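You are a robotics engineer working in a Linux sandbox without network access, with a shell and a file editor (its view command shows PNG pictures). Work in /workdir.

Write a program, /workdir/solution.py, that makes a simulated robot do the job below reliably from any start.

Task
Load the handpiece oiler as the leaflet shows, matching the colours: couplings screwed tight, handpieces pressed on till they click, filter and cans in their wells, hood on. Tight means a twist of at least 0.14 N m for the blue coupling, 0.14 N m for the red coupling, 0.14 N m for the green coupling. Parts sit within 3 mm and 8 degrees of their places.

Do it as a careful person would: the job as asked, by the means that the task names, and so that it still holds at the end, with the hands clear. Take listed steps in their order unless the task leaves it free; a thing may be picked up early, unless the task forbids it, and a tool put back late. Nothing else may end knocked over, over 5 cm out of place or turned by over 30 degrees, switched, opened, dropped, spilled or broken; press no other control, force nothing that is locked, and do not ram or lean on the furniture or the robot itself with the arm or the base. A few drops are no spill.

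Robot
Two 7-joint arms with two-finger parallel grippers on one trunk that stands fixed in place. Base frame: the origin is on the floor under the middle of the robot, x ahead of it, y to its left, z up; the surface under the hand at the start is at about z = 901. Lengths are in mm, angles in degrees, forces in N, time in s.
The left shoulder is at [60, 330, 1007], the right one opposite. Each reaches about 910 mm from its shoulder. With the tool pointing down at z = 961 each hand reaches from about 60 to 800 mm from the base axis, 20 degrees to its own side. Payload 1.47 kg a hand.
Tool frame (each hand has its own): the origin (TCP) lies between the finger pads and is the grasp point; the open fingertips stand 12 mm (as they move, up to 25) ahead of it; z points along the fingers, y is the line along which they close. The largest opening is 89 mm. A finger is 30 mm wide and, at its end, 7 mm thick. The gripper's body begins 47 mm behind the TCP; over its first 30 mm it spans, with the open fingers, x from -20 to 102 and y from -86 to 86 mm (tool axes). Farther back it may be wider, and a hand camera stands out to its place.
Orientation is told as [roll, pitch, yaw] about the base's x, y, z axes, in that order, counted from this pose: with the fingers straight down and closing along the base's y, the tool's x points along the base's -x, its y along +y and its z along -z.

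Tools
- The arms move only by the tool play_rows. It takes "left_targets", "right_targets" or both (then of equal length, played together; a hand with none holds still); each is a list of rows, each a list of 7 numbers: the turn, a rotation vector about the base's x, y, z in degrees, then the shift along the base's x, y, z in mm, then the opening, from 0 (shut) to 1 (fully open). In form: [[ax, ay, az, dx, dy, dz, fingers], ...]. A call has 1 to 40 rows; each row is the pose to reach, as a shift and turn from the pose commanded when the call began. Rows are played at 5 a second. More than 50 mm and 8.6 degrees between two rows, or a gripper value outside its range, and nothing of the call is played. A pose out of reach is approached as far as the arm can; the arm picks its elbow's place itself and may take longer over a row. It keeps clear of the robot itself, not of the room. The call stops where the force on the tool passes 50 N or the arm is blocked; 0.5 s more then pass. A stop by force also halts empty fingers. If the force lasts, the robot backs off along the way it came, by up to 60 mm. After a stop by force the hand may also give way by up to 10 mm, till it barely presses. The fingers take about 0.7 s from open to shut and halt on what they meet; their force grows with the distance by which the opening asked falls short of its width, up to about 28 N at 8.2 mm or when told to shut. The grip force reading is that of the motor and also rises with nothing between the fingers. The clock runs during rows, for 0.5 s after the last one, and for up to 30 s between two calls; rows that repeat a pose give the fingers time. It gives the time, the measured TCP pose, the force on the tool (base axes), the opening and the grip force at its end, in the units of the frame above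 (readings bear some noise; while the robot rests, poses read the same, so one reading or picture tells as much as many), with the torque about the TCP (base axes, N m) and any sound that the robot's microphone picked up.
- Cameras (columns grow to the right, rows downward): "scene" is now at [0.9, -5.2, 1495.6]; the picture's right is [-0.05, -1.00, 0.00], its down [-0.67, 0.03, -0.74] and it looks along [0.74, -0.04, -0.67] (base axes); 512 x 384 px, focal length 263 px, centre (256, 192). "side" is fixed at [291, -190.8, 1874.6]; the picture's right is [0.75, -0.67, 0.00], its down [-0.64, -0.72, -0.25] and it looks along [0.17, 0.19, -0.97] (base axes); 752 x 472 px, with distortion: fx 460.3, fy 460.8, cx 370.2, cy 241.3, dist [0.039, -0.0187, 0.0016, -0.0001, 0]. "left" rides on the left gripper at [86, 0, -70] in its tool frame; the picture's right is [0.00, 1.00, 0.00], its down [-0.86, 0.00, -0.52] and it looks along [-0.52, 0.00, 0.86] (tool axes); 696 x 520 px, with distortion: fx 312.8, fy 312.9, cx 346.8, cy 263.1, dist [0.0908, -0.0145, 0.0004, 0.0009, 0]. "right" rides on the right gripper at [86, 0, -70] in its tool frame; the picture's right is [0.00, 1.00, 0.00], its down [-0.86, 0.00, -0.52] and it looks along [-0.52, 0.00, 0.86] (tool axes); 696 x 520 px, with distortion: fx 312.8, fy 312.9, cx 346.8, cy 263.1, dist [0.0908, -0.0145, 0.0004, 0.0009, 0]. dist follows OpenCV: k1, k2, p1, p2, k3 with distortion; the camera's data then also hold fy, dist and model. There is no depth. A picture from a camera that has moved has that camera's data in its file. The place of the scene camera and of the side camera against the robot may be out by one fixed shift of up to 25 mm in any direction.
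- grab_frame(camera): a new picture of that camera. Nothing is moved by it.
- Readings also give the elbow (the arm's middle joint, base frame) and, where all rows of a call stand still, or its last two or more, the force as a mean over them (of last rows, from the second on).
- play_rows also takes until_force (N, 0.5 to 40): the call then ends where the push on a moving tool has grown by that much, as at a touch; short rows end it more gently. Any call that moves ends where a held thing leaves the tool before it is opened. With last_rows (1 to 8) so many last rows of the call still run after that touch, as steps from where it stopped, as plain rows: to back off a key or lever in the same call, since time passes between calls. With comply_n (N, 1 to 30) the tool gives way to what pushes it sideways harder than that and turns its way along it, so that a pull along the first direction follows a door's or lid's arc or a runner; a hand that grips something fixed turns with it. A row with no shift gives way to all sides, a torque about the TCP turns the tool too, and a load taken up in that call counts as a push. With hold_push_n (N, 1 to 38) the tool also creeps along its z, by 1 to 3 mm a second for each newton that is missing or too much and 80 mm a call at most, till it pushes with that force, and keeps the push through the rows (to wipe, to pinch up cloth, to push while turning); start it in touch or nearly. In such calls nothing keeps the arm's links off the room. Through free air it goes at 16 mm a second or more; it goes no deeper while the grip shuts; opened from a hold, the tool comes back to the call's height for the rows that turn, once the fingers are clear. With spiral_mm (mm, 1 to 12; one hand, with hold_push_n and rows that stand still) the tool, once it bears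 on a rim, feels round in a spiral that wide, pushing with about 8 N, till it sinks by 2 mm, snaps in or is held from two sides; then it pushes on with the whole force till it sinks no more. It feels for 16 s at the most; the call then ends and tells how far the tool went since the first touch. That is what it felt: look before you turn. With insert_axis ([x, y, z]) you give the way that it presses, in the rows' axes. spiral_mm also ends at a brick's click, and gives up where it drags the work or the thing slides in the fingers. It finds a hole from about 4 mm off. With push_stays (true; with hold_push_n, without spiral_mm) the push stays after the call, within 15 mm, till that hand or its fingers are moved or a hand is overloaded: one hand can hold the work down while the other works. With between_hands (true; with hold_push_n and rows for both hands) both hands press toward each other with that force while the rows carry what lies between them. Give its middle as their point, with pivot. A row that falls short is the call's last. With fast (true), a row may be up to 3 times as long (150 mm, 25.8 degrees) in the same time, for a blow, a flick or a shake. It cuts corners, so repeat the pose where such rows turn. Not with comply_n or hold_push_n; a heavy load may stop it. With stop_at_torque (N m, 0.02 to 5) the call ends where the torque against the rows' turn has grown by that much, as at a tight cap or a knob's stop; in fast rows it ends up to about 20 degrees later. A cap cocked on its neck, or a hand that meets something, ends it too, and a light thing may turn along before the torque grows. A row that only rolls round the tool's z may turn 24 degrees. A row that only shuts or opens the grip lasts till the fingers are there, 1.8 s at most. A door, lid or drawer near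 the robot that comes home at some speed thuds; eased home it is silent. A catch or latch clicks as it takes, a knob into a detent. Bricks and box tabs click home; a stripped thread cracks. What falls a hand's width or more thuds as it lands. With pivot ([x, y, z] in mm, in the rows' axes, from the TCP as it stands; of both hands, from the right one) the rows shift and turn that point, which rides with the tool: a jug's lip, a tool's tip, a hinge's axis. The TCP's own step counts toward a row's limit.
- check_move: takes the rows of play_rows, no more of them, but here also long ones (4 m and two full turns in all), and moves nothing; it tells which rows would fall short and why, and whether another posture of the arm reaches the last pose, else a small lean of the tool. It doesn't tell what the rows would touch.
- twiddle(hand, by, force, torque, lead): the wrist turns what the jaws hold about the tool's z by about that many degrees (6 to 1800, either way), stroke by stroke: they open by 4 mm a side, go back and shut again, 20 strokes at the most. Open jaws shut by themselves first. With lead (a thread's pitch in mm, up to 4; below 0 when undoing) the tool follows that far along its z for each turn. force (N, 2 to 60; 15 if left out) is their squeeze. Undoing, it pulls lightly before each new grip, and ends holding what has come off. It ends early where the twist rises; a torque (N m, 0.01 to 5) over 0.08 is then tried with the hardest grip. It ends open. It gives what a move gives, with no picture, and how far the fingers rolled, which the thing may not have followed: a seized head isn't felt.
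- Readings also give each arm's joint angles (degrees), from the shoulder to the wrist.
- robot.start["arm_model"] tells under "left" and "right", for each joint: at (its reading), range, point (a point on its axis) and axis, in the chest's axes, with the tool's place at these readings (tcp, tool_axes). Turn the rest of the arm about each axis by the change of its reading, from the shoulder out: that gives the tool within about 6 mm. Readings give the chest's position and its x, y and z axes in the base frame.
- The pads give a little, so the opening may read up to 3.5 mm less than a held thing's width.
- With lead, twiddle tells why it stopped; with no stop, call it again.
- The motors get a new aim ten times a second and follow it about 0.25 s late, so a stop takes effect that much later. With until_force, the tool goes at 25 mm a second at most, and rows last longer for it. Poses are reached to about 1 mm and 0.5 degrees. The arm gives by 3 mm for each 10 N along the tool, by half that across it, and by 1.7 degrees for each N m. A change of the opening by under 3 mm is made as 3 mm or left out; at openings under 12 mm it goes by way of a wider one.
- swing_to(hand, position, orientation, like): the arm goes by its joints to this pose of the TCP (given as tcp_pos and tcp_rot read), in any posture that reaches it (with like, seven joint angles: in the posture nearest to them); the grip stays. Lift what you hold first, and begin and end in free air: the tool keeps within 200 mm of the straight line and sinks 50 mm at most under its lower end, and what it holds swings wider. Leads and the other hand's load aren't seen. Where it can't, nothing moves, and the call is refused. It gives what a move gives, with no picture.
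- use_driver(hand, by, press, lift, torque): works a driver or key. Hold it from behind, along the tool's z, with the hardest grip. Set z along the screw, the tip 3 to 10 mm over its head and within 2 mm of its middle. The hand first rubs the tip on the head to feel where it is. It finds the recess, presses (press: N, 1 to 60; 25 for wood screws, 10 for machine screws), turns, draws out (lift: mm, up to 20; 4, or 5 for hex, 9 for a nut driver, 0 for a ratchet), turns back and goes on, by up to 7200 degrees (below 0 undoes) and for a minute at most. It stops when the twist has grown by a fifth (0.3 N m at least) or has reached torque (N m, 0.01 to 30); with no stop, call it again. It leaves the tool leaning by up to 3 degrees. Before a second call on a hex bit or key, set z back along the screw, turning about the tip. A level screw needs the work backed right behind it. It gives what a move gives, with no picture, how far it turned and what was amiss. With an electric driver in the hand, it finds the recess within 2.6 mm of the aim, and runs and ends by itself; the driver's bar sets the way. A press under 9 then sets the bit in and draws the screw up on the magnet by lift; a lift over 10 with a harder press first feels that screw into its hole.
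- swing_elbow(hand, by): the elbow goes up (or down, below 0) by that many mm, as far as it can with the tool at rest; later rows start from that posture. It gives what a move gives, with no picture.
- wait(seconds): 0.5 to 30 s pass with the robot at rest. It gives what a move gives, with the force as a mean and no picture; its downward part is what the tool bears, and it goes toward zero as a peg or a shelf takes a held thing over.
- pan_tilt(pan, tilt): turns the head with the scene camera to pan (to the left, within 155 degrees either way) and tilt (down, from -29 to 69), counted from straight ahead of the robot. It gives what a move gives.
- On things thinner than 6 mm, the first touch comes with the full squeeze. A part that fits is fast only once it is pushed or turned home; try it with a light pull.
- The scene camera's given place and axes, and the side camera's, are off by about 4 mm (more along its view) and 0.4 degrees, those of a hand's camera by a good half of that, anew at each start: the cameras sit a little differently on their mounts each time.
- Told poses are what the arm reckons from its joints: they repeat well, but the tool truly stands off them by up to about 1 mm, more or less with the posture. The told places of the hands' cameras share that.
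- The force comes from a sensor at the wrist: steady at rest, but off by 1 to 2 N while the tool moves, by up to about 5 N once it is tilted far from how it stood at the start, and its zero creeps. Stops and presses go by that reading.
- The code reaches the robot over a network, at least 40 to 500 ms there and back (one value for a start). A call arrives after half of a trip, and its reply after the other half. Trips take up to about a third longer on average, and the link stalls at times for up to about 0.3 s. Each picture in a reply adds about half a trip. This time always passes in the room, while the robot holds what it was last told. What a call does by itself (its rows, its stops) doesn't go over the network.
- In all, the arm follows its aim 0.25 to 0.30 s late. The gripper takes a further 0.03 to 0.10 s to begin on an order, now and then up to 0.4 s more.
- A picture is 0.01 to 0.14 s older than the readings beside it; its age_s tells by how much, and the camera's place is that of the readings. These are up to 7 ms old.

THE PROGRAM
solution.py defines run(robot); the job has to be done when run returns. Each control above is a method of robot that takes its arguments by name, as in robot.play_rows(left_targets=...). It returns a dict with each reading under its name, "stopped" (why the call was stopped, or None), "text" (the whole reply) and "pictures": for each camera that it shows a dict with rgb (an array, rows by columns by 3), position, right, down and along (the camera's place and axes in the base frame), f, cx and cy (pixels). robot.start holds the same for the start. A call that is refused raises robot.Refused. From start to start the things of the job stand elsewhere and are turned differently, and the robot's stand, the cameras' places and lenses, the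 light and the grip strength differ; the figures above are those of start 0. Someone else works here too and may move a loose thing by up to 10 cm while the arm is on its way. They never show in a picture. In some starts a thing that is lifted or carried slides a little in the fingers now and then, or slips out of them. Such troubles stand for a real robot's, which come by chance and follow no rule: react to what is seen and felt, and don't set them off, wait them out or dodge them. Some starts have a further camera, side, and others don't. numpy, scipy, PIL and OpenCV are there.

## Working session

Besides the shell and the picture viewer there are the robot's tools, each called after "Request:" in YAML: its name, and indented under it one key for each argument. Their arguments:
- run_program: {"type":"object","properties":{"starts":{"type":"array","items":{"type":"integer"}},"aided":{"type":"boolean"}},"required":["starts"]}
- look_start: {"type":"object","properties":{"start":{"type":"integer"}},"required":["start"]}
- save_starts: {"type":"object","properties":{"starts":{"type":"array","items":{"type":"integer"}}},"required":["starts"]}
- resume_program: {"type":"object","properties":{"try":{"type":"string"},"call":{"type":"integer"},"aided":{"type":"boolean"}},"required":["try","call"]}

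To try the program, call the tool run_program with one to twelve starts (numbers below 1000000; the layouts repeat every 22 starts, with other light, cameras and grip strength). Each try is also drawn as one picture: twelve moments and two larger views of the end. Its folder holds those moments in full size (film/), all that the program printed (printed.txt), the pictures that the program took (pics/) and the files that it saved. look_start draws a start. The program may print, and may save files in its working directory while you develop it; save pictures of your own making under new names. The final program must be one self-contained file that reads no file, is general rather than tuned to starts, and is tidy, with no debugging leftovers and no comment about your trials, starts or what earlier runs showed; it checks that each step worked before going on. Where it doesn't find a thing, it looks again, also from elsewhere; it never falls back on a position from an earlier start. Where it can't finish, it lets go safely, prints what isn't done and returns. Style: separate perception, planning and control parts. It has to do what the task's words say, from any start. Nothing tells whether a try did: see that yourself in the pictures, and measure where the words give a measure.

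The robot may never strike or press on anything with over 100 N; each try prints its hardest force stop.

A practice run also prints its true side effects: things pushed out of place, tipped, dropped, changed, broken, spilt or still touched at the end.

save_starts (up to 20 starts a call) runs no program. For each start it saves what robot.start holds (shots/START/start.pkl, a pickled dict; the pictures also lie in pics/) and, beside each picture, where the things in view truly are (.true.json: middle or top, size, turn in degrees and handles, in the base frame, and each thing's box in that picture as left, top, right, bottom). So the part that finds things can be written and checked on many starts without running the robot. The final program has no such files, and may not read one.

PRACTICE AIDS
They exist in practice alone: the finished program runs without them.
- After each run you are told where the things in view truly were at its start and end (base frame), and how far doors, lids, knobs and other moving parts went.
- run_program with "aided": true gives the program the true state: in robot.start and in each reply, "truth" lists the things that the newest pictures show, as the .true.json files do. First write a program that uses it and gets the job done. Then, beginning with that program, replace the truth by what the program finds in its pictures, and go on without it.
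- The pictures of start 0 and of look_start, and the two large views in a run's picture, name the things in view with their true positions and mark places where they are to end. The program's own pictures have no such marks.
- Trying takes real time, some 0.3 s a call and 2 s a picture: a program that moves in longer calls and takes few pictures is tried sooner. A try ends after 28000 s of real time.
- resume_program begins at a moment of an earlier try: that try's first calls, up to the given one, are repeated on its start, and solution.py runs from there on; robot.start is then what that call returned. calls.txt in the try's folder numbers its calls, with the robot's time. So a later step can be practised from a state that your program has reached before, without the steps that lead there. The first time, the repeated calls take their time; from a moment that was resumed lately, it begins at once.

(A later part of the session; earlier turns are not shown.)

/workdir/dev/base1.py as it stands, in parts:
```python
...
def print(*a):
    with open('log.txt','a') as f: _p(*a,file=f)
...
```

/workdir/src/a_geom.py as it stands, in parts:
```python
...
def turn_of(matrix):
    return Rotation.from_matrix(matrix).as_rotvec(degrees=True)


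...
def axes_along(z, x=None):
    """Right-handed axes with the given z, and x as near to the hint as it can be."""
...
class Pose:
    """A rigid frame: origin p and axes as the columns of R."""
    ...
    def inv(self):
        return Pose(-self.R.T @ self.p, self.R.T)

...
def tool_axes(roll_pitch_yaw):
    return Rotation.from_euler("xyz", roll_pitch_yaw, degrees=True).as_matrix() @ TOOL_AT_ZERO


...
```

Request:
run_program:
  starts: [1,2,3,5,8,10,12,14,15,16,18,20]
  aided: true

```text
start 1: the program ran to its end; ended at 120 s after 79 calls; force stops 0; side effects: none; picture: runs/006_start1/film.png
truly, at the start (base frame, mm): oil can middle [519.0, 198.0, 956.0], turned -118.0 degrees; cleaner can middle [471.0, -38.0, 956.0], turned 134.0 degrees; mist filter middle [431.0, 96.0, 921.0], turned 134.0 degrees; splash hood middle [673.0, 196.0, 972.0], turned -88.0 degrees; blue coupling middle [402.0, -287.0, 907.0], turned -113.0 degrees; blue-ringed handpiece middle [640.0, -165.0, 951.0], turned -113.0 degrees; red coupling middle [728.0, -275.0, 914.0], turned 77.0 degrees; red-ringed handpiece middle [643.0, -226.0, 951.0], turned -88.0 degrees; green coupling middle [495.0, -173.0, 914.0], turned 43.0 degrees; green-ringed handpiece middle [645.0, -287.0, 951.0], turned -63.0 degrees; handpiece oiler middle [597.0, -20.0, 931.0], turned -88.0 degrees; handpiece board middle [591.0, -21.0, 908.0], turned -88.0 degrees
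truly, at the end (base frame, mm): oil can middle [519.0, 198.0, 956.0], turned -118.0 degrees; cleaner can middle [471.0, -38.0, 956.0], turned 134.0 degrees; mist filter middle [431.0, 96.0, 921.0], turned 134.0 degrees; splash hood middle [673.0, 196.0, 972.0], turned -88.0 degrees; blue coupling middle [402.0, -287.0, 907.0], turned -113.0 degrees; blue-ringed handpiece middle [640.0, -165.0, 951.0], turned -113.0 degrees; red coupling middle [728.0, -275.0, 914.0], turned 77.0 degrees; red-ringed handpiece middle [643.0, -226.0, 951.0], turned -88.0 degrees; green coupling middle [495.0, -173.0, 914.0], turned 43.0 degrees; green-ringed handpiece middle [645.0, -287.0, 951.0], turned -63.0 degrees; rumpled scrub top middle [562.0, 460.0, 938.0], its own corners (two of the hem, then the upper outer ends) [[575.0, 367.0, 898.0], [543.0, 470.0, 896.0], [695.0, 386.0, 906.0], [506.0, 389.0, 895.0]], the middle of its top edge [590.0, 572.0, 899.0], 12% lying open; folded scrub top middle [638.0, -499.0, 923.0]; folded scrub top middle [632.0, -493.0, 904.0]

start 2: the program ran to its end; ended at 103 s after 77 calls; force stops 0; side effects: none; picture: runs/006_start2/film.png
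truly, at the start (base frame, mm): oil can middle [589.0, 228.0, 956.0], turned -87.0 degrees; cleaner can middle [605.0, 310.0, 956.0], turned 166.0 degrees; mist filter middle [749.0, 343.0, 919.0], turned 116.0 degrees; splash hood middle [678.0, 289.0, 971.0], turned -87.0 degrees; blue coupling middle [494.0, 44.0, 912.0], turned 73.0 degrees; blue-ringed handpiece middle [652.0, -75.0, 950.0], turned -112.0 degrees; red coupling middle [717.0, -211.0, 912.0], turned 50.0 degrees; red-ringed handpiece middle [656.0, -137.0, 950.0], turned -87.0 degrees; green coupling middle [765.0, -188.0, 904.0], turned -73.0 degrees; green-ringed handpiece middle [659.0, -199.0, 950.0], turned -62.0 degrees; rumpled scrub top middle [571.0, 551.0, 935.0], its own corners (two of the hem, then the upper outer ends) [[584.0, 457.0, 895.0], [551.0, 560.0, 893.0], [704.0, 478.0, 904.0], [515.0, 479.0, 893.0]], the middle of its top edge [597.0, 663.0, 896.0], 12% lying open; folded scrub top middle [657.0, -407.0, 920.0]; folded scrub top middle [651.0, -402.0, 901.0]
truly, at the end (base frame, mm): oil can middle [589.0, 228.0, 956.0], turned -87.0 degrees; cleaner can middle [605.0, 310.0, 956.0], turned 166.0 degrees; mist filter middle [749.0, 343.0, 919.0], turned 116.0 degrees; splash hood middle [678.0, 289.0, 971.0], turned -87.0 degrees; blue coupling middle [494.0, 44.0, 912.0], turned 73.0 degrees; blue-ringed handpiece middle [652.0, -75.0, 950.0], turned -112.0 degrees; red coupling middle [717.0, -211.0, 912.0], turned 50.0 degrees; red-ringed handpiece middle [656.0, -137.0, 950.0], turned -87.0 degrees; green coupling middle [765.0, -188.0, 904.0], turned -73.0 degrees; green-ringed handpiece middle [659.0, -199.0, 950.0], turned -62.0 degrees; rumpled scrub top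 middle [571.0, 551.0, 935.0], its own corners (two of the hem, then the upper outer ends) [[584.0, 457.0, 895.0], [551.0, 560.0, 893.0], [704.0, 478.0, 904.0], [515.0, 479.0, 893.0]], the middle of its top edge [597.0, 663.0, 896.0], 12% lying open

start 3: the program ran to its end; ended at 127 s after 79 calls; force stops 0; side effects: none; picture: runs/006_start3/film.png
truly, at the start (base frame, mm): oil can middle [579.0, 231.0, 977.0], turned -13.0 degrees; cleaner can middle [627.0, 415.0, 934.0], turned 4.0 degrees; mist filter middle [428.0, 308.0, 937.0], turned -5.0 degrees; splash hood middle [669.0, 249.0, 995.0], turned -89.0 degrees; blue coupling middle [748.0, -231.0, 921.0], turned 37.0 degrees; blue-ringed handpiece middle [628.0, -112.0, 971.0], turned -114.0 degrees; red coupling middle [420.0, 76.0, 921.0], turned -123.0 degrees; red-ringed handpiece middle [630.0, -174.0, 971.0], turned -89.0 degrees; green coupling middle [431.0, -39.0, 921.0], turned 78.0 degrees; green-ringed handpiece middle [630.0, -235.0, 971.0], turned -64.0 degrees; handpiece oiler middle [591.0, 34.0, 948.0], turned -89.0 degrees; handpiece board middle [585.0, 34.0, 922.0], turned -89.0 degrees
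truly, at the end (base frame, mm): oil can middle [579.0, 231.0, 977.0], turned -13.0 degrees; cleaner can middle [627.0, 415.0, 934.0], turned 4.0 degrees; mist filter middle [428.0, 308.0, 937.0], turned -5.0 degrees; splash hood middle [669.0, 249.0, 995.0], turned -89.0 degrees; blue coupling middle [748.0, -231.0, 921.0], turned 37.0 degrees; blue-ringed handpiece middle [628.0, -112.0, 971.0], turned -114.0 degrees; red coupling middle [420.0, 76.0, 921.0], turned -123.0 degrees; red-ringed handpiece middle [630.0, -174.0, 971.0], turned -89.0 degrees; green coupling middle [431.0, -39.0, 921.0], turned 78.0 degrees; green-ringed handpiece middle [630.0, -235.0, 971.0], turned -64.0 degrees; rumpled scrub top middle [572.0, 518.0, 948.0], its own corners (two of the hem, then the upper outer ends) [[586.0, 418.0, 911.0], [550.0, 529.0, 909.0], [702.0, 444.0, 920.0], [511.0, 446.0, 908.0]], the middle of its top edge [601.0, 629.0, 912.0], 12% lying open; folded scrub top middle [619.0, -445.0, 936.0]; folded scrub top middle [612.0, -440.0, 917.0]

start 5: the program ran to its end; ended at 116 s after 79 calls; force stops 0; side effects: none; picture: runs/006_start5/film.png
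truly, at the start (base frame, mm): oil can middle [594.0, 173.0, 977.0], turned -92.0 degrees; cleaner can middle [372.0, 146.0, 931.0], turned -86.0 degrees; mist filter middle [544.0, 303.0, 946.0], turned -89.0 degrees; splash hood middle [675.0, 230.0, 994.0], turned 82.0 degrees; blue coupling middle [438.0, -195.0, 923.0], turned -24.0 degrees; blue-ringed handpiece middle [635.0, -123.0, 970.0], turned -117.0 degrees; red coupling middle [506.0, -178.0, 930.0], turned 143.0 degrees; red-ringed handpiece middle [633.0, -183.0, 970.0], turned -92.0 degrees; green coupling middle [485.0, 36.0, 930.0], turned -160.0 degrees; green-ringed handpiece middle [631.0, -242.0, 970.0], turned -67.0 degrees; handpiece oiler middle [603.0, 20.0, 949.0], turned -92.0 degrees; handpiece board middle [597.0, 20.0, 923.0], turned -92.0 degrees
truly, at the end (base frame, mm): oil can middle [594.0, 173.0, 977.0], turned -92.0 degrees; cleaner can middle [372.0, 146.0, 931.0], turned -86.0 degrees; mist filter middle [544.0, 303.0, 946.0], turned -89.0 degrees; splash hood middle [675.0, 230.0, 994.0], turned 82.0 degrees; blue coupling middle [438.0, -195.0, 923.0], turned -24.0 degrees; blue-ringed handpiece middle [635.0, -123.0, 970.0], turned -117.0 degrees; red coupling middle [506.0, -178.0, 930.0], turned 143.0 degrees; red-ringed handpiece middle [633.0, -183.0, 970.0], turned -92.0 degrees; green coupling middle [485.0, 36.0, 930.0], turned -160.0 degrees; green-ringed handpiece middle [631.0, -242.0, 970.0], turned -67.0 degrees; rumpled scrub top middle [603.0, 502.0, 953.0], its own corners (two of the hem, then the upper outer ends) [[609.0, 408.0, 913.0], [585.0, 513.0, 911.0], [730.0, 418.0, 921.0], [542.0, 435.0, 910.0]], the middle of its top edge [639.0, 612.0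, 914.0], 12% lying open; folded scrub top middle [610.0, -460.0, 937.0]; folded scrub top middle [604.0, -454.0, 918.0]

start 8: the program ran to its end; ended at 121 s after 74 calls; force stops 0; side effects: none; picture: runs/006_start8/film.png
truly, at the start (base frame, mm): oil can middle [650.0, 244.0, 956.0], turned 31.0 degrees; cleaner can middle [637.0, 360.0, 956.0], turned 101.0 degrees; mist filter middle [475.0, 282.0, 907.0], turned 85.0 degrees; splash hood middle [742.0, 260.0, 972.0], turned -95.0 degrees; blue coupling middle [499.0, 84.0, 913.0], turned 47.0 degrees; blue-ringed handpiece middle [660.0, -99.0, 950.0], turned -120.0 degrees; red coupling middle [488.0, -207.0, 913.0], turned -26.0 degrees; red-ringed handpiece middle [655.0, -162.0, 950.0], turned -95.0 degrees; green coupling middle [551.0, -194.0, 913.0], turned 25.0 degrees; green-ringed handpiece middle [649.0, -224.0, 950.0], turned -70.0 degrees; handpiece oiler middle [637.0, 52.0, 930.0], turned -95.0 degrees; handpiece board middle [632.0, 53.0, 907.0], turned -95.0 degrees; folded scrub top middle [614.0, -427.0, 921.0]; folded scrub top middle [608.0, -421.0, 902.0]
truly, at the end (base frame, mm): oil can middle [650.0, 244.0, 956.0], turned 31.0 degrees; cleaner can middle [637.0, 360.0, 956.0], turned 101.0 degrees; mist filter middle [475.0, 282.0, 907.0], turned 85.0 degrees; splash hood middle [742.0, 260.0, 972.0], turned -95.0 degrees; blue coupling middle [499.0, 84.0, 913.0], turned 47.0 degrees; blue-ringed handpiece middle [660.0, -99.0, 950.0], turned -120.0 degrees; red coupling middle [488.0, -207.0, 913.0], turned -26.0 degrees; red-ringed handpiece middle [655.0, -162.0, 950.0], turned -95.0 degrees; green coupling middle [551.0, -194.0,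 913.0], turned 25.0 degrees; green-ringed handpiece middle [649.0, -224.0, 950.0], turned -70.0 degrees; folded scrub top middle [614.0, -427.0, 921.0]; folded scrub top middle [608.0, -421.0, 902.0]

start 10: the program ran to its end; ended at 110 s after 77 calls; force stops 0; side effects: none; picture: runs/006_start10/film.png
truly, at the start (base frame, mm): oil can middle [585.0, 210.0, 963.0], turned 4.0 degrees; cleaner can middle [437.0, 204.0, 956.0], turned -4.0 degrees; mist filter middle [400.0, 310.0, 913.0], turned -79.0 degrees; splash hood middle [661.0, 293.0, 980.0], turned -81.0 degrees; blue coupling middle [762.0, -133.0, 919.0], turned 95.0 degrees; blue-ringed handpiece middle [670.0, -57.0, 957.0], turned -106.0 degrees; red coupling middle [628.0, -163.0, 919.0], turned -143.0 degrees; red-ringed handpiece middle [680.0, -116.0, 957.0], turned -81.0 degrees; green coupling middle [438.0, 109.0, 911.0], turned -151.0 degrees; green-ringed handpiece middle [688.0, -174.0, 957.0], turned -56.0 degrees; handpiece oiler middle [614.0, 78.0, 937.0], turned -81.0 degrees; handpiece board middle [609.0, 77.0, 912.0], turned -81.0 degrees; folded scrub top middle [709.0, -393.0, 926.0]; folded scrub top middle [702.0, -388.0, 907.0]
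truly, at the end (base frame, mm): oil can middle [585.0, 210.0, 963.0], turned 4.0 degrees; cleaner can middle [437.0, 204.0, 956.0], turned -4.0 degrees; mist filter middle [400.0, 310.0, 913.0], turned -79.0 degrees; splash hood middle [661.0, 293.0, 980.0], turned -81.0 degrees; blue coupling middle [762.0, -133.0, 919.0], turned 95.0 degrees; blue-ringed handpiece middle [670.0, -57.0, 957.0], turned -106.0 degrees; red coupling middle [628.0, -163.0, 919.0], turned -143.0 degrees; red-ringed handpiece middle [680.0, -116.0, 957.0], turned -81.0 degrees; green coupling middle [438.0, 109.0, 911.0], turned -151.0 degrees; green-ringed handpiece middle [688.0, -174.0, 957.0], turned -56.0 degrees; rumpled scrub top middle [527.0, 552.0, 942.0], its own corners (two of the hem, then the upper outer ends) [[549.0, 460.0, 902.0], [506.0, 559.0, 900.0], [666.0, 492.0, 910.0], [478.0, 474.0, 899.0]], the middle of its top edge [541.0, 666.0, 903.0], 12% lying open

start 12: the program ran to its end; ended at 101 s after 76 calls; force stops 0; side effects: none; picture: runs/006_start12/film.png
truly, at the start (base frame, mm): oil can middle [640.0, 116.0, 956.0], turned -95.0 degrees; cleaner can middle [484.0, 337.0, 913.0], turned -175.0 degrees; mist filter middle [683.0, 254.0, 927.0], turned 2.0 degrees; splash hood middle [739.0, 163.0, 972.0], turned -95.0 degrees; blue coupling middle [503.0, -247.0, 913.0], turned 110.0 degrees; blue-ringed handpiece middle [662.0, -186.0, 950.0], turned -120.0 degrees; red coupling middle [510.0, -82.0, 912.0], turned -17.0 degrees; red-ringed handpiece middle [657.0, -246.0, 950.0], turned -95.0 degrees; green coupling middle [610.0, -293.0, 913.0], turned 100.0 degrees; green-ringed handpiece middle [651.0, -307.0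, 950.0], turned -70.0 degrees; rumpled scrub top middle [666.0, 444.0, 933.0], its own corners (two of the hem, then the upper outer ends) [[668.0, 347.0, 896.0], [650.0, 455.0, 894.0], [791.0, 351.0, 904.0], [603.0, 378.0, 894.0]], the middle of its top edge [713.0, 550.0, 897.0], 12% lying open; handpiece oiler middle [639.0, -39.0, 930.0], turned -95.0 degrees; handpiece board middle [634.0, -39.0, 906.0], turned -95.0 degrees
truly, at the end (base frame, mm): oil can middle [640.0, 116.0, 956.0], turned -95.0 degrees; cleaner can middle [484.0, 337.0, 913.0], turned -175.0 degrees; mist filter middle [683.0, 254.0, 927.0], turned 2.0 degrees; splash hood middle [739.0, 163.0, 972.0], turned -95.0 degrees; blue coupling middle [503.0, -247.0, 913.0], turned 110.0 degrees; blue-ringed handpiece middle [662.0, -186.0, 950.0], turned -120.0 degrees; red coupling middle [510.0, -82.0, 912.0], turned -17.0 degrees; red-ringed handpiece middle [657.0, -246.0, 950.0], turned -95.0 degrees; green coupling middle [610.0, -293.0, 913.0], turned 100.0 degrees; green-ringed handpiece middle [651.0, -307.0, 950.0], turned -70.0 degrees; folded scrub top middle [618.0, -519.0, 921.0]; folded scrub top middle [612.0, -513.0, 902.0]

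start 14: the program ran to its end; ended at 116 s after 74 calls; force stops 0; side effects: none; picture: runs/006_start14/film.png
truly, at the start (base frame, mm): oil can middle [648.0, 108.0, 970.0], turned -103.0 degrees; cleaner can middle [576.0, 155.0, 970.0], turned -148.0 degrees; mist filter middle [465.0, -123.0, 919.0], turned 82.0 degrees; splash hood middle [776.0, 106.0, 987.0], turned -98.0 degrees; blue coupling middle [710.0, -348.0, 925.0], turned 122.0 degrees; blue-ringed handpiece middle [678.0, -246.0, 964.0], turned -123.0 degrees; red coupling middle [550.0, -325.0, 925.0], turned -3.0 degrees; red-ringed handpiece middle [669.0, -307.0, 964.0], turned -98.0 degrees; green coupling middle [472.0, -282.0, 915.0], turned 133.0 degrees; green-ringed handpiece middle [660.0, -368.0, 964.0], turned -73.0 degrees; rumpled scrub top middle [717.0, 384.0, 948.0], its own corners (two of the hem, then the upper outer ends) [[712.0, 290.0, 908.0], [700.0, 398.0, 906.0], [834.0, 287.0, 916.0], [648.0, 325.0, 905.0]], the middle of its top edge [765.0, 489.0, 909.0], 12% lying open
truly, at the end (base frame, mm): oil can middle [648.0, 108.0, 970.0], turned -103.0 degrees; cleaner can middle [576.0, 155.0, 970.0], turned -148.0 degrees; mist filter middle [465.0, -123.0, 919.0], turned 82.0 degrees; splash hood middle [776.0, 106.0, 987.0], turned -98.0 degrees; blue coupling middle [710.0, -348.0, 925.0], turned 122.0 degrees; blue-ringed handpiece middle [678.0, -246.0, 964.0], turned -123.0 degrees; red coupling middle [550.0, -325.0, 925.0], turned -3.0 degrees; red-ringed handpiece middle [669.0, -307.0, 964.0], turned -98.0 degrees; green coupling middle [472.0, -282.0, 915.0], turned 133.0 degrees; green-ringed handpiece middle [660.0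, -368.0, 964.0], turned -73.0 degrees; folded scrub top middle [616.0, -572.0, 932.0]; folded scrub top middle [610.0, -566.0, 913.0]

start 15: the program ran to its end; ended at 124 s after 77 calls; force stops 0; side effects: none; picture: runs/006_start15/film.png
truly, at the start (base frame, mm): oil can middle [538.0, 298.0, 964.0], turned 92.0 degrees; cleaner can middle [375.0, 509.0, 921.0], turned 15.0 degrees; mist filter middle [392.0, 298.0, 914.0], turned 97.0 degrees; splash hood middle [650.0, 378.0, 980.0], turned -84.0 degrees; blue coupling middle [487.0, -114.0, 912.0], turned -90.0 degrees; blue-ringed handpiece middle [641.0, 29.0, 958.0], turned -109.0 degrees; red coupling middle [434.0, 85.0, 910.0], turned -119.0 degrees; red-ringed handpiece middle [648.0, -29.0, 958.0], turned -84.0 degrees; green coupling middle [454.0, -30.0, 912.0], turned -83.0 degrees; green-ringed handpiece middle [654.0, -88.0, 958.0], turned -59.0 degrees; handpiece oiler middle [591.0, 166.0, 938.0], turned -84.0 degrees; handpiece board middle [585.0, 165.0, 914.0], turned -84.0 degrees
truly, at the end (base frame, mm): oil can middle [538.0, 298.0, 964.0], turned 92.0 degrees; cleaner can middle [375.0, 509.0, 921.0], turned 15.0 degrees; mist filter middle [392.0, 298.0, 914.0], turned 97.0 degrees; splash hood middle [650.0, 378.0, 980.0], turned -84.0 degrees; blue coupling middle [487.0, -114.0, 912.0], turned -90.0 degrees; blue-ringed handpiece middle [641.0, 29.0, 958.0], turned -109.0 degrees; red coupling middle [434.0, 85.0, 910.0], turned -119.0 degrees; red-ringed handpiece middle [648.0, -29.0, 958.0], turned -84.0 degrees; green coupling middle [454.0, -30.0, 912.0], turned -83.0 degrees; green-ringed handpiece middle [654.0, -88.0, 958.0],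 turned -59.0 degrees; rumpled scrub top middle [525.0, 644.0, 942.0], its own corners (two of the hem, then the upper outer ends) [[546.0, 551.0, 903.0], [506.0, 652.0, 901.0], [664.0, 579.0, 911.0], [476.0, 568.0, 901.0]], the middle of its top edge [547.0, 757.0, 904.0], 12% lying open

start 16: the program ran to its end; ended at 121 s after 79 calls; force stops 0; side effects: none; picture: runs/006_start16/film.png
truly, at the start (base frame, mm): oil can middle [532.0, 160.0, 975.0], turned -162.0 degrees; cleaner can middle [357.0, 225.0, 930.0], turned 91.0 degrees; mist filter middle [481.0, -101.0, 944.0], turned -109.0 degrees; splash hood middle [670.0, 227.0, 992.0], turned -87.0 degrees; blue coupling middle [585.0, -232.0, 928.0], turned 162.0 degrees; blue-ringed handpiece middle [642.0, -135.0, 968.0], turned -112.0 degrees; red coupling middle [504.0, -166.0, 928.0], turned -49.0 degrees; red-ringed handpiece middle [645.0, -196.0, 968.0], turned -87.0 degrees; green coupling middle [467.0, -281.0, 921.0], turned 130.0 degrees; green-ringed handpiece middle [648.0, -257.0, 968.0], turned -62.0 degrees; handpiece oiler middle [598.0, 10.0, 947.0], turned -87.0 degrees
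truly, at the end (base frame, mm): oil can middle [532.0, 160.0, 975.0], turned -162.0 degrees; cleaner can middle [357.0, 225.0, 930.0], turned 91.0 degrees; mist filter middle [481.0, -101.0, 944.0], turned -109.0 degrees; splash hood middle [670.0, 227.0, 992.0], turned -87.0 degrees; blue coupling middle [585.0, -232.0, 928.0], turned 162.0 degrees; blue-ringed handpiece middle [642.0, -135.0, 968.0], turned -112.0 degrees; red coupling middle [504.0, -166.0, 928.0], turned -49.0 degrees; red-ringed handpiece middle [645.0, -196.0, 968.0], turned -87.0 degrees; green coupling middle [467.0, -281.0, 921.0], turned 130.0 degrees; green-ringed handpiece middle [648.0, -257.0, 968.0], turned -62.0 degrees; rumpled scrub top middle [559.0, 490.0, 951.0], its own corners (two of the hem, then the upper outer ends) [[572.0, 397.0, 911.0], [539.0, 500.0, 909.0], [692.0, 417.0, 919.0], [503.0, 418.0, 908.0]], the middle of its top edge [585.0, 602.0, 912.0], 12% lying open; folded scrub top middle [644.0, -468.0, 936.0]; folded scrub top middle [638.0, -463.0, 917.0]

start 18: the program ran to its end; ended at 116 s after 74 calls; force stops 0; side effects: none; picture: runs/006_start18/film.png
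truly, at the start (base frame, mm): oil can middle [614.0, 135.0, 972.0], turned -1.0 degrees; cleaner can middle [481.0, 270.0, 964.0], turned 112.0 degrees; mist filter middle [526.0, 141.0, 934.0], turned -147.0 degrees; splash hood middle [776.0, 172.0, 988.0], turned -103.0 degrees; blue coupling middle [436.0, -249.0, 919.0], turned -96.0 degrees; blue-ringed handpiece middle [652.0, -171.0, 965.0], turned -128.0 degrees; red coupling middle [552.0, 72.0, 926.0], turned -5.0 degrees; red-ringed handpiece middle [639.0, -232.0, 965.0], turned -103.0 degrees; green coupling middle [568.0, -268.0, 926.0], turned 12.0 degrees; green-ringed handpiece middle [625.0, -292.0, 965.0], turned -78.0 degrees
truly, at the end (base frame, mm): oil can middle [614.0, 135.0, 972.0], turned -1.0 degrees; cleaner can middle [481.0, 270.0, 964.0], turned 112.0 degrees; mist filter middle [526.0, 141.0, 934.0], turned -147.0 degrees; splash hood middle [776.0, 172.0, 988.0], turned -103.0 degrees; blue coupling middle [436.0, -249.0, 919.0], turned -96.0 degrees; blue-ringed handpiece middle [652.0, -171.0, 965.0], turned -128.0 degrees; red coupling middle [552.0, 72.0, 926.0], turned -5.0 degrees; red-ringed handpiece middle [639.0, -232.0, 965.0], turned -103.0 degrees; green coupling middle [568.0, -268.0, 926.0], turned 12.0 degrees; green-ringed handpiece middle [625.0, -292.0, 965.0], turned -78.0 degrees; folded scrub top middle [565.0, -492.0, 934.0]; folded scrub top middle [560.0, -486.0, 915.0]

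start 20: the program ran to its end; ended at 104 s after 79 calls; force stops 0; side effects: none; picture: runs/006_start20/film.png
truly, at the start (base frame, mm): oil can middle [557.0, 236.0, 965.0], turned 140.0 degrees; cleaner can middle [481.0, 287.0, 965.0], turned 76.0 degrees; mist filter middle [436.0, 124.0, 912.0], turned 96.0 degrees; splash hood middle [682.0, 275.0, 982.0], turned -85.0 degrees; blue coupling middle [551.0, -204.0, 918.0], turned -34.0 degrees; blue-ringed handpiece middle [665.0, -81.0, 958.0], turned -110.0 degrees; red coupling middle [477.0, -142.0, 910.0], turned 7.0 degrees; red-ringed handpiece middle [670.0, -140.0, 958.0], turned -85.0 degrees; green coupling middle [609.0, -241.0, 918.0], turned -116.0 degrees; green-ringed handpiece middle [675.0, -200.0, 958.0], turned -60.0 degrees; handpiece oiler middle [617.0, 60.0, 937.0], turned -85.0 degrees; handpiece board middle [611.0, 59.0, 910.0], turned -85.0 degrees
truly, at the end (base frame, mm): oil can middle [557.0, 236.0, 965.0], turned 140.0 degrees; cleaner can middle [481.0, 287.0, 965.0], turned 76.0 degrees; mist filter middle [436.0, 124.0, 912.0], turned 96.0 degrees; splash hood middle [682.0, 275.0, 982.0], turned -85.0 degrees; blue coupling middle [551.0, -204.0, 918.0], turned -34.0 degrees; blue-ringed handpiece middle [665.0, -81.0, 958.0], turned -110.0 degrees; red coupling middle [477.0, -142.0, 910.0], turned 7.0 degrees; red-ringed handpiece middle [670.0, -140.0, 958.0], turned -85.0 degrees; green coupling middle [609.0, -241.0, 918.0], turned -116.0 degrees; green-ringed handpiece middle [675.0, -200.0, 958.0], turned -60.0 degrees; rumpled scrub top middle [563.0, 539.0, 940.0], its own corners (two of the hem, then the upper outer ends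) [[579.0, 446.0, 900.0], [543.0, 548.0, 898.0], [699.0, 469.0, 908.0], [510.0, 465.0, 898.0]], the middle of its top edge [586.0, 652.0, 901.0], 12% lying open
```

```bash
cd /workdir; ls runs
```

```text
003_start13
004_start13
005_start0
006_start1
006_start10
006_start12
006_start14
006_start15
006_start16
006_start18
006_start2
006_start20
006_start3
006_start5
006_start8
```

```bash
cd /workdir; cat > dev/data.py <<'E'
import pickle,glob,json,cv2,numpy as np,os
RUNS=sorted(glob.glob('/workdir/runs/00[56]_start*'),key=lambda s:int(s.split('start')[1]))
def load(run):
    if not str(run).startswith('/'): run=[r for r in RUNS if r.endswith(f'start{run}')][0]
    log=pickle.load(open(run+'/log.pkl','rb'))
    fs=[f for f in sorted(glob.glob(run+'/pics/*.png')) if not os.path.basename(f).startswith('000')]
    assert len(fs)==len(log),(len(fs),len(log))
    for e,f in zip(log,fs):
        p=json.load(open(f[:-4]+'.json')); p['rgb']=cv2.imread(f)[:,:,::-1].copy(); e['pic']=p; e['file']=f
    return log
E
python3 - <<'E'
import sys; sys.path.insert(0,'dev')
from data import *
ims=[]
for r in RUNS:
    for e in load(r):
        if e['tag']=='leaflet':
            im=e['pic']['rgb'][:,:,::-1]; g=cv2.GaussianBlur(im[...,1],(0,0),0.7); print(r,cv2.Laplacian(g[100:330,150:550],cv2.CV_32F).std()); ims.append((cv2.Laplacian(g[100:330,150:550],cv2.CV_32F).std(),im))
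ims.sort(key=lambda a:-a[0])
cv2.imwrite('tmp/m.png',cv2.resize(ims[0][1][150:370,100:520],None,fx=3.5,fy=3.5,interpolation=cv2.INTER_CUBIC))
E
```

```text
/workdir/runs/006_start1 15.007674
/workdir/runs/006_start2 17.473772
/workdir/runs/006_start3 9.693149
/workdir/runs/006_start5 10.486295
/workdir/runs/006_start10 11.139984
/workdir/runs/006_start15 11.741785
/workdir/runs/006_start16 9.484544
/workdir/runs/006_start20 12.233286
```

View /workdir/tmp/m.png

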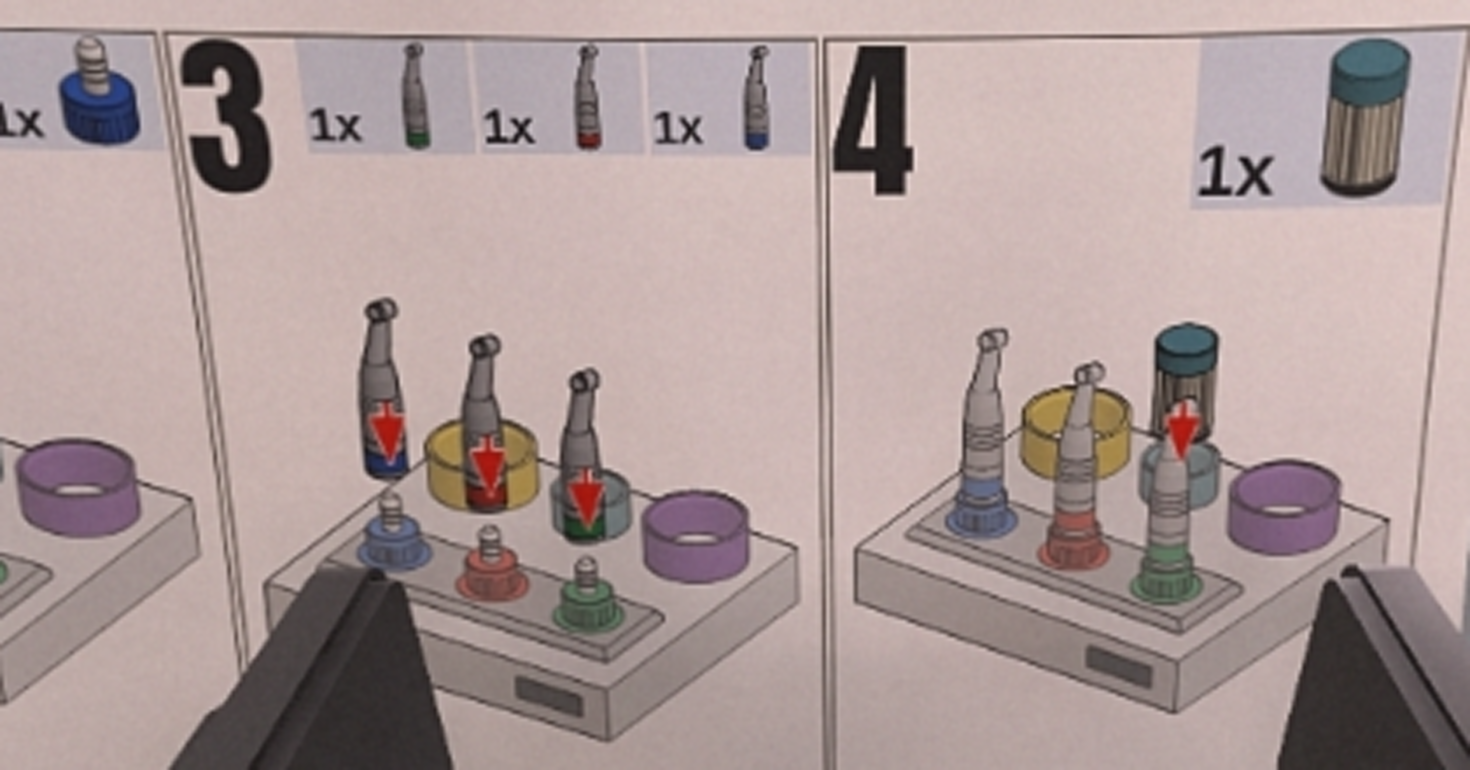

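```bash
cd /workdir; python3 - <<'E'
import sys; sys.path.insert(0,'dev')
from data import *
L=load(1)
a=[e for e in L if e['tag']=='oiler'][1]['pic']['rgb'][140:370,200:500]
b=[e for e in L if 'hood' in e['tag']][0]['pic']['rgb'][170:440,170:522]
c=[e for e in L if 'ringed' in e['tag']][1]['pic']['rgb'][150:380,200:500]
d=[e for e in L if e['tag']=='oil can'][1]['pic']['rgb'][60:360,150:542]
ims=[cv2.resize(i,(750,575),interpolation=cv2.INTER_CUBIC) for i in(a,b,c,d)]
cv2.imwrite('tmp/m.png',np.vstack([np.hstack(ims[:2]),np.hstack(ims[2:])])[:,:,::-1])
E
```

```text
(no output)
```

View /workdir/tmp/m.png

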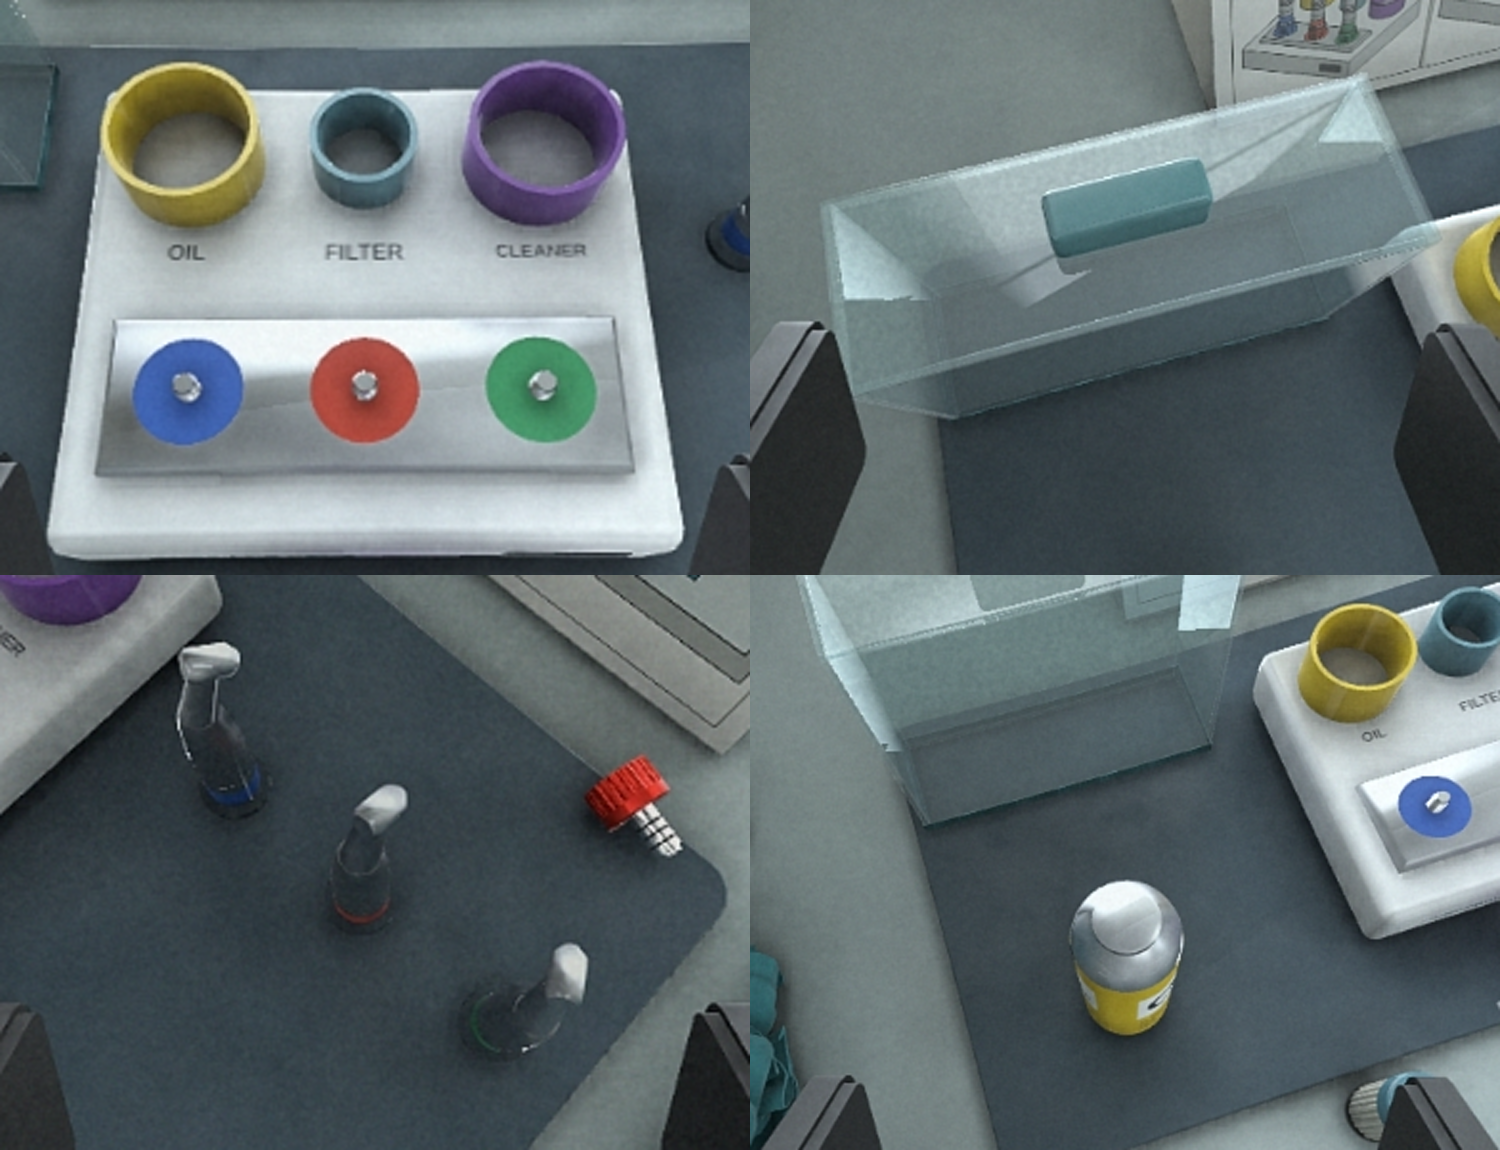

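```bash
cd /workdir; cat src/a_geom.py > tmp/k.py; cat >> tmp/k.py <<'E'
import sys; sys.path.insert(0,'dev')
from data import *
np.set_printoptions(precision=2,suppress=True,linewidth=150)
for r in RUNS[:7]:
    L=load(r)
    for h in('left','right'):
        M=[]
        for e in L:
            if e['cam']!=h: continue
            p=e['pic']; C=Pose(p['position'],axes_along(p['along'],p['right']))
            T=Pose(e['last'][h+'_tcp_pos'],tool_axes(e['last'][h+'_tcp_rot']))
            m=T.inv()@C; M.append(np.r_[m.p,turn_of(m.R@axes_along([-.518,0,.8554],Y).T)])
        print(r[-7:],h,np.mean(M,0),np.std(M,0))
L=load(1)
G=np.mean([e['pic']['rgb'] for e in L if e['cam']=='left'],0).astype(np.uint8)
im=cv2.resize(G[290:520,0:348],None,fx=4,fy=4,interpolation=cv2.INTER_CUBIC)
cv2.imwrite('tmp/m.png',np.clip(im[:,:,::-1]*1.6,0,255))
E
python3 tmp/k.py
```

```text
_start0 left [ 86.47  -0.27 -70.25   0.05   0.08   0.02] [0.26 0.32 0.32 0.07 0.07 0.03]
_start0 right [ 84.93   0.28 -70.22   0.04   0.11   0.05] [0.23 0.29 0.35 0.07 0.07 0.12]
_start1 left [ 86.39  -0.17 -70.19  -0.11   0.12   0.04] [0.28 0.18 0.25 0.12 0.06 0.04]
_start1 right [ 84.83   0.36 -70.08  -0.09   0.09   0.02] [0.16 0.22 0.17 0.04 0.06 0.04]
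_start2 left [ 86.71  -0.04 -69.96   0.04   0.11   0.05] [0.22 0.33 0.28 0.05 0.08 0.05]
_start2 right [ 84.68   0.28 -70.     0.01   0.11   0.02] [0.36 0.37 0.29 0.05 0.05 0.04]
_start3 left [ 86.52  -0.06 -70.36  -0.02   0.08   0.08] [0.46 0.29 0.17 0.05 0.09 0.04]
_start3 right [ 84.85   0.31 -70.26  -0.01   0.08   0.07] [0.44 0.39 0.38 0.08 0.05 0.05]
_start5 left [ 86.47  -0.08 -70.18  -0.12   0.1    0.06] [0.23 0.18 0.15 0.04 0.04 0.03]
_start5 right [ 84.72   0.23 -70.04  -0.13   0.07   0.04] [0.23 0.28 0.35 0.03 0.05 0.05]
_start8 left [ 86.41   0.08 -70.37   0.05   0.01   0.07] [0.36 0.49 0.45 0.06 0.08 0.06]
_start8 right [ 84.81   0.28 -70.11   0.1    0.05   0.07] [0.22 0.37 0.29 0.05 0.06 0.05]
start10 left [ 86.53  -0.1  -70.35  -0.04   0.01  -0.02] [0.2  0.2  0.36 0.06 0.04 0.04]
start10 right [ 84.76   0.36 -70.17   0.01   0.02   0.01] [0.23 0.21 0.29 0.05 0.06 0.03][ WARN:0@3.546] global loadsave.cpp:1063 imwrite_ Unsupported depth image for selected encoder is fallbacked to CV_8U.
```

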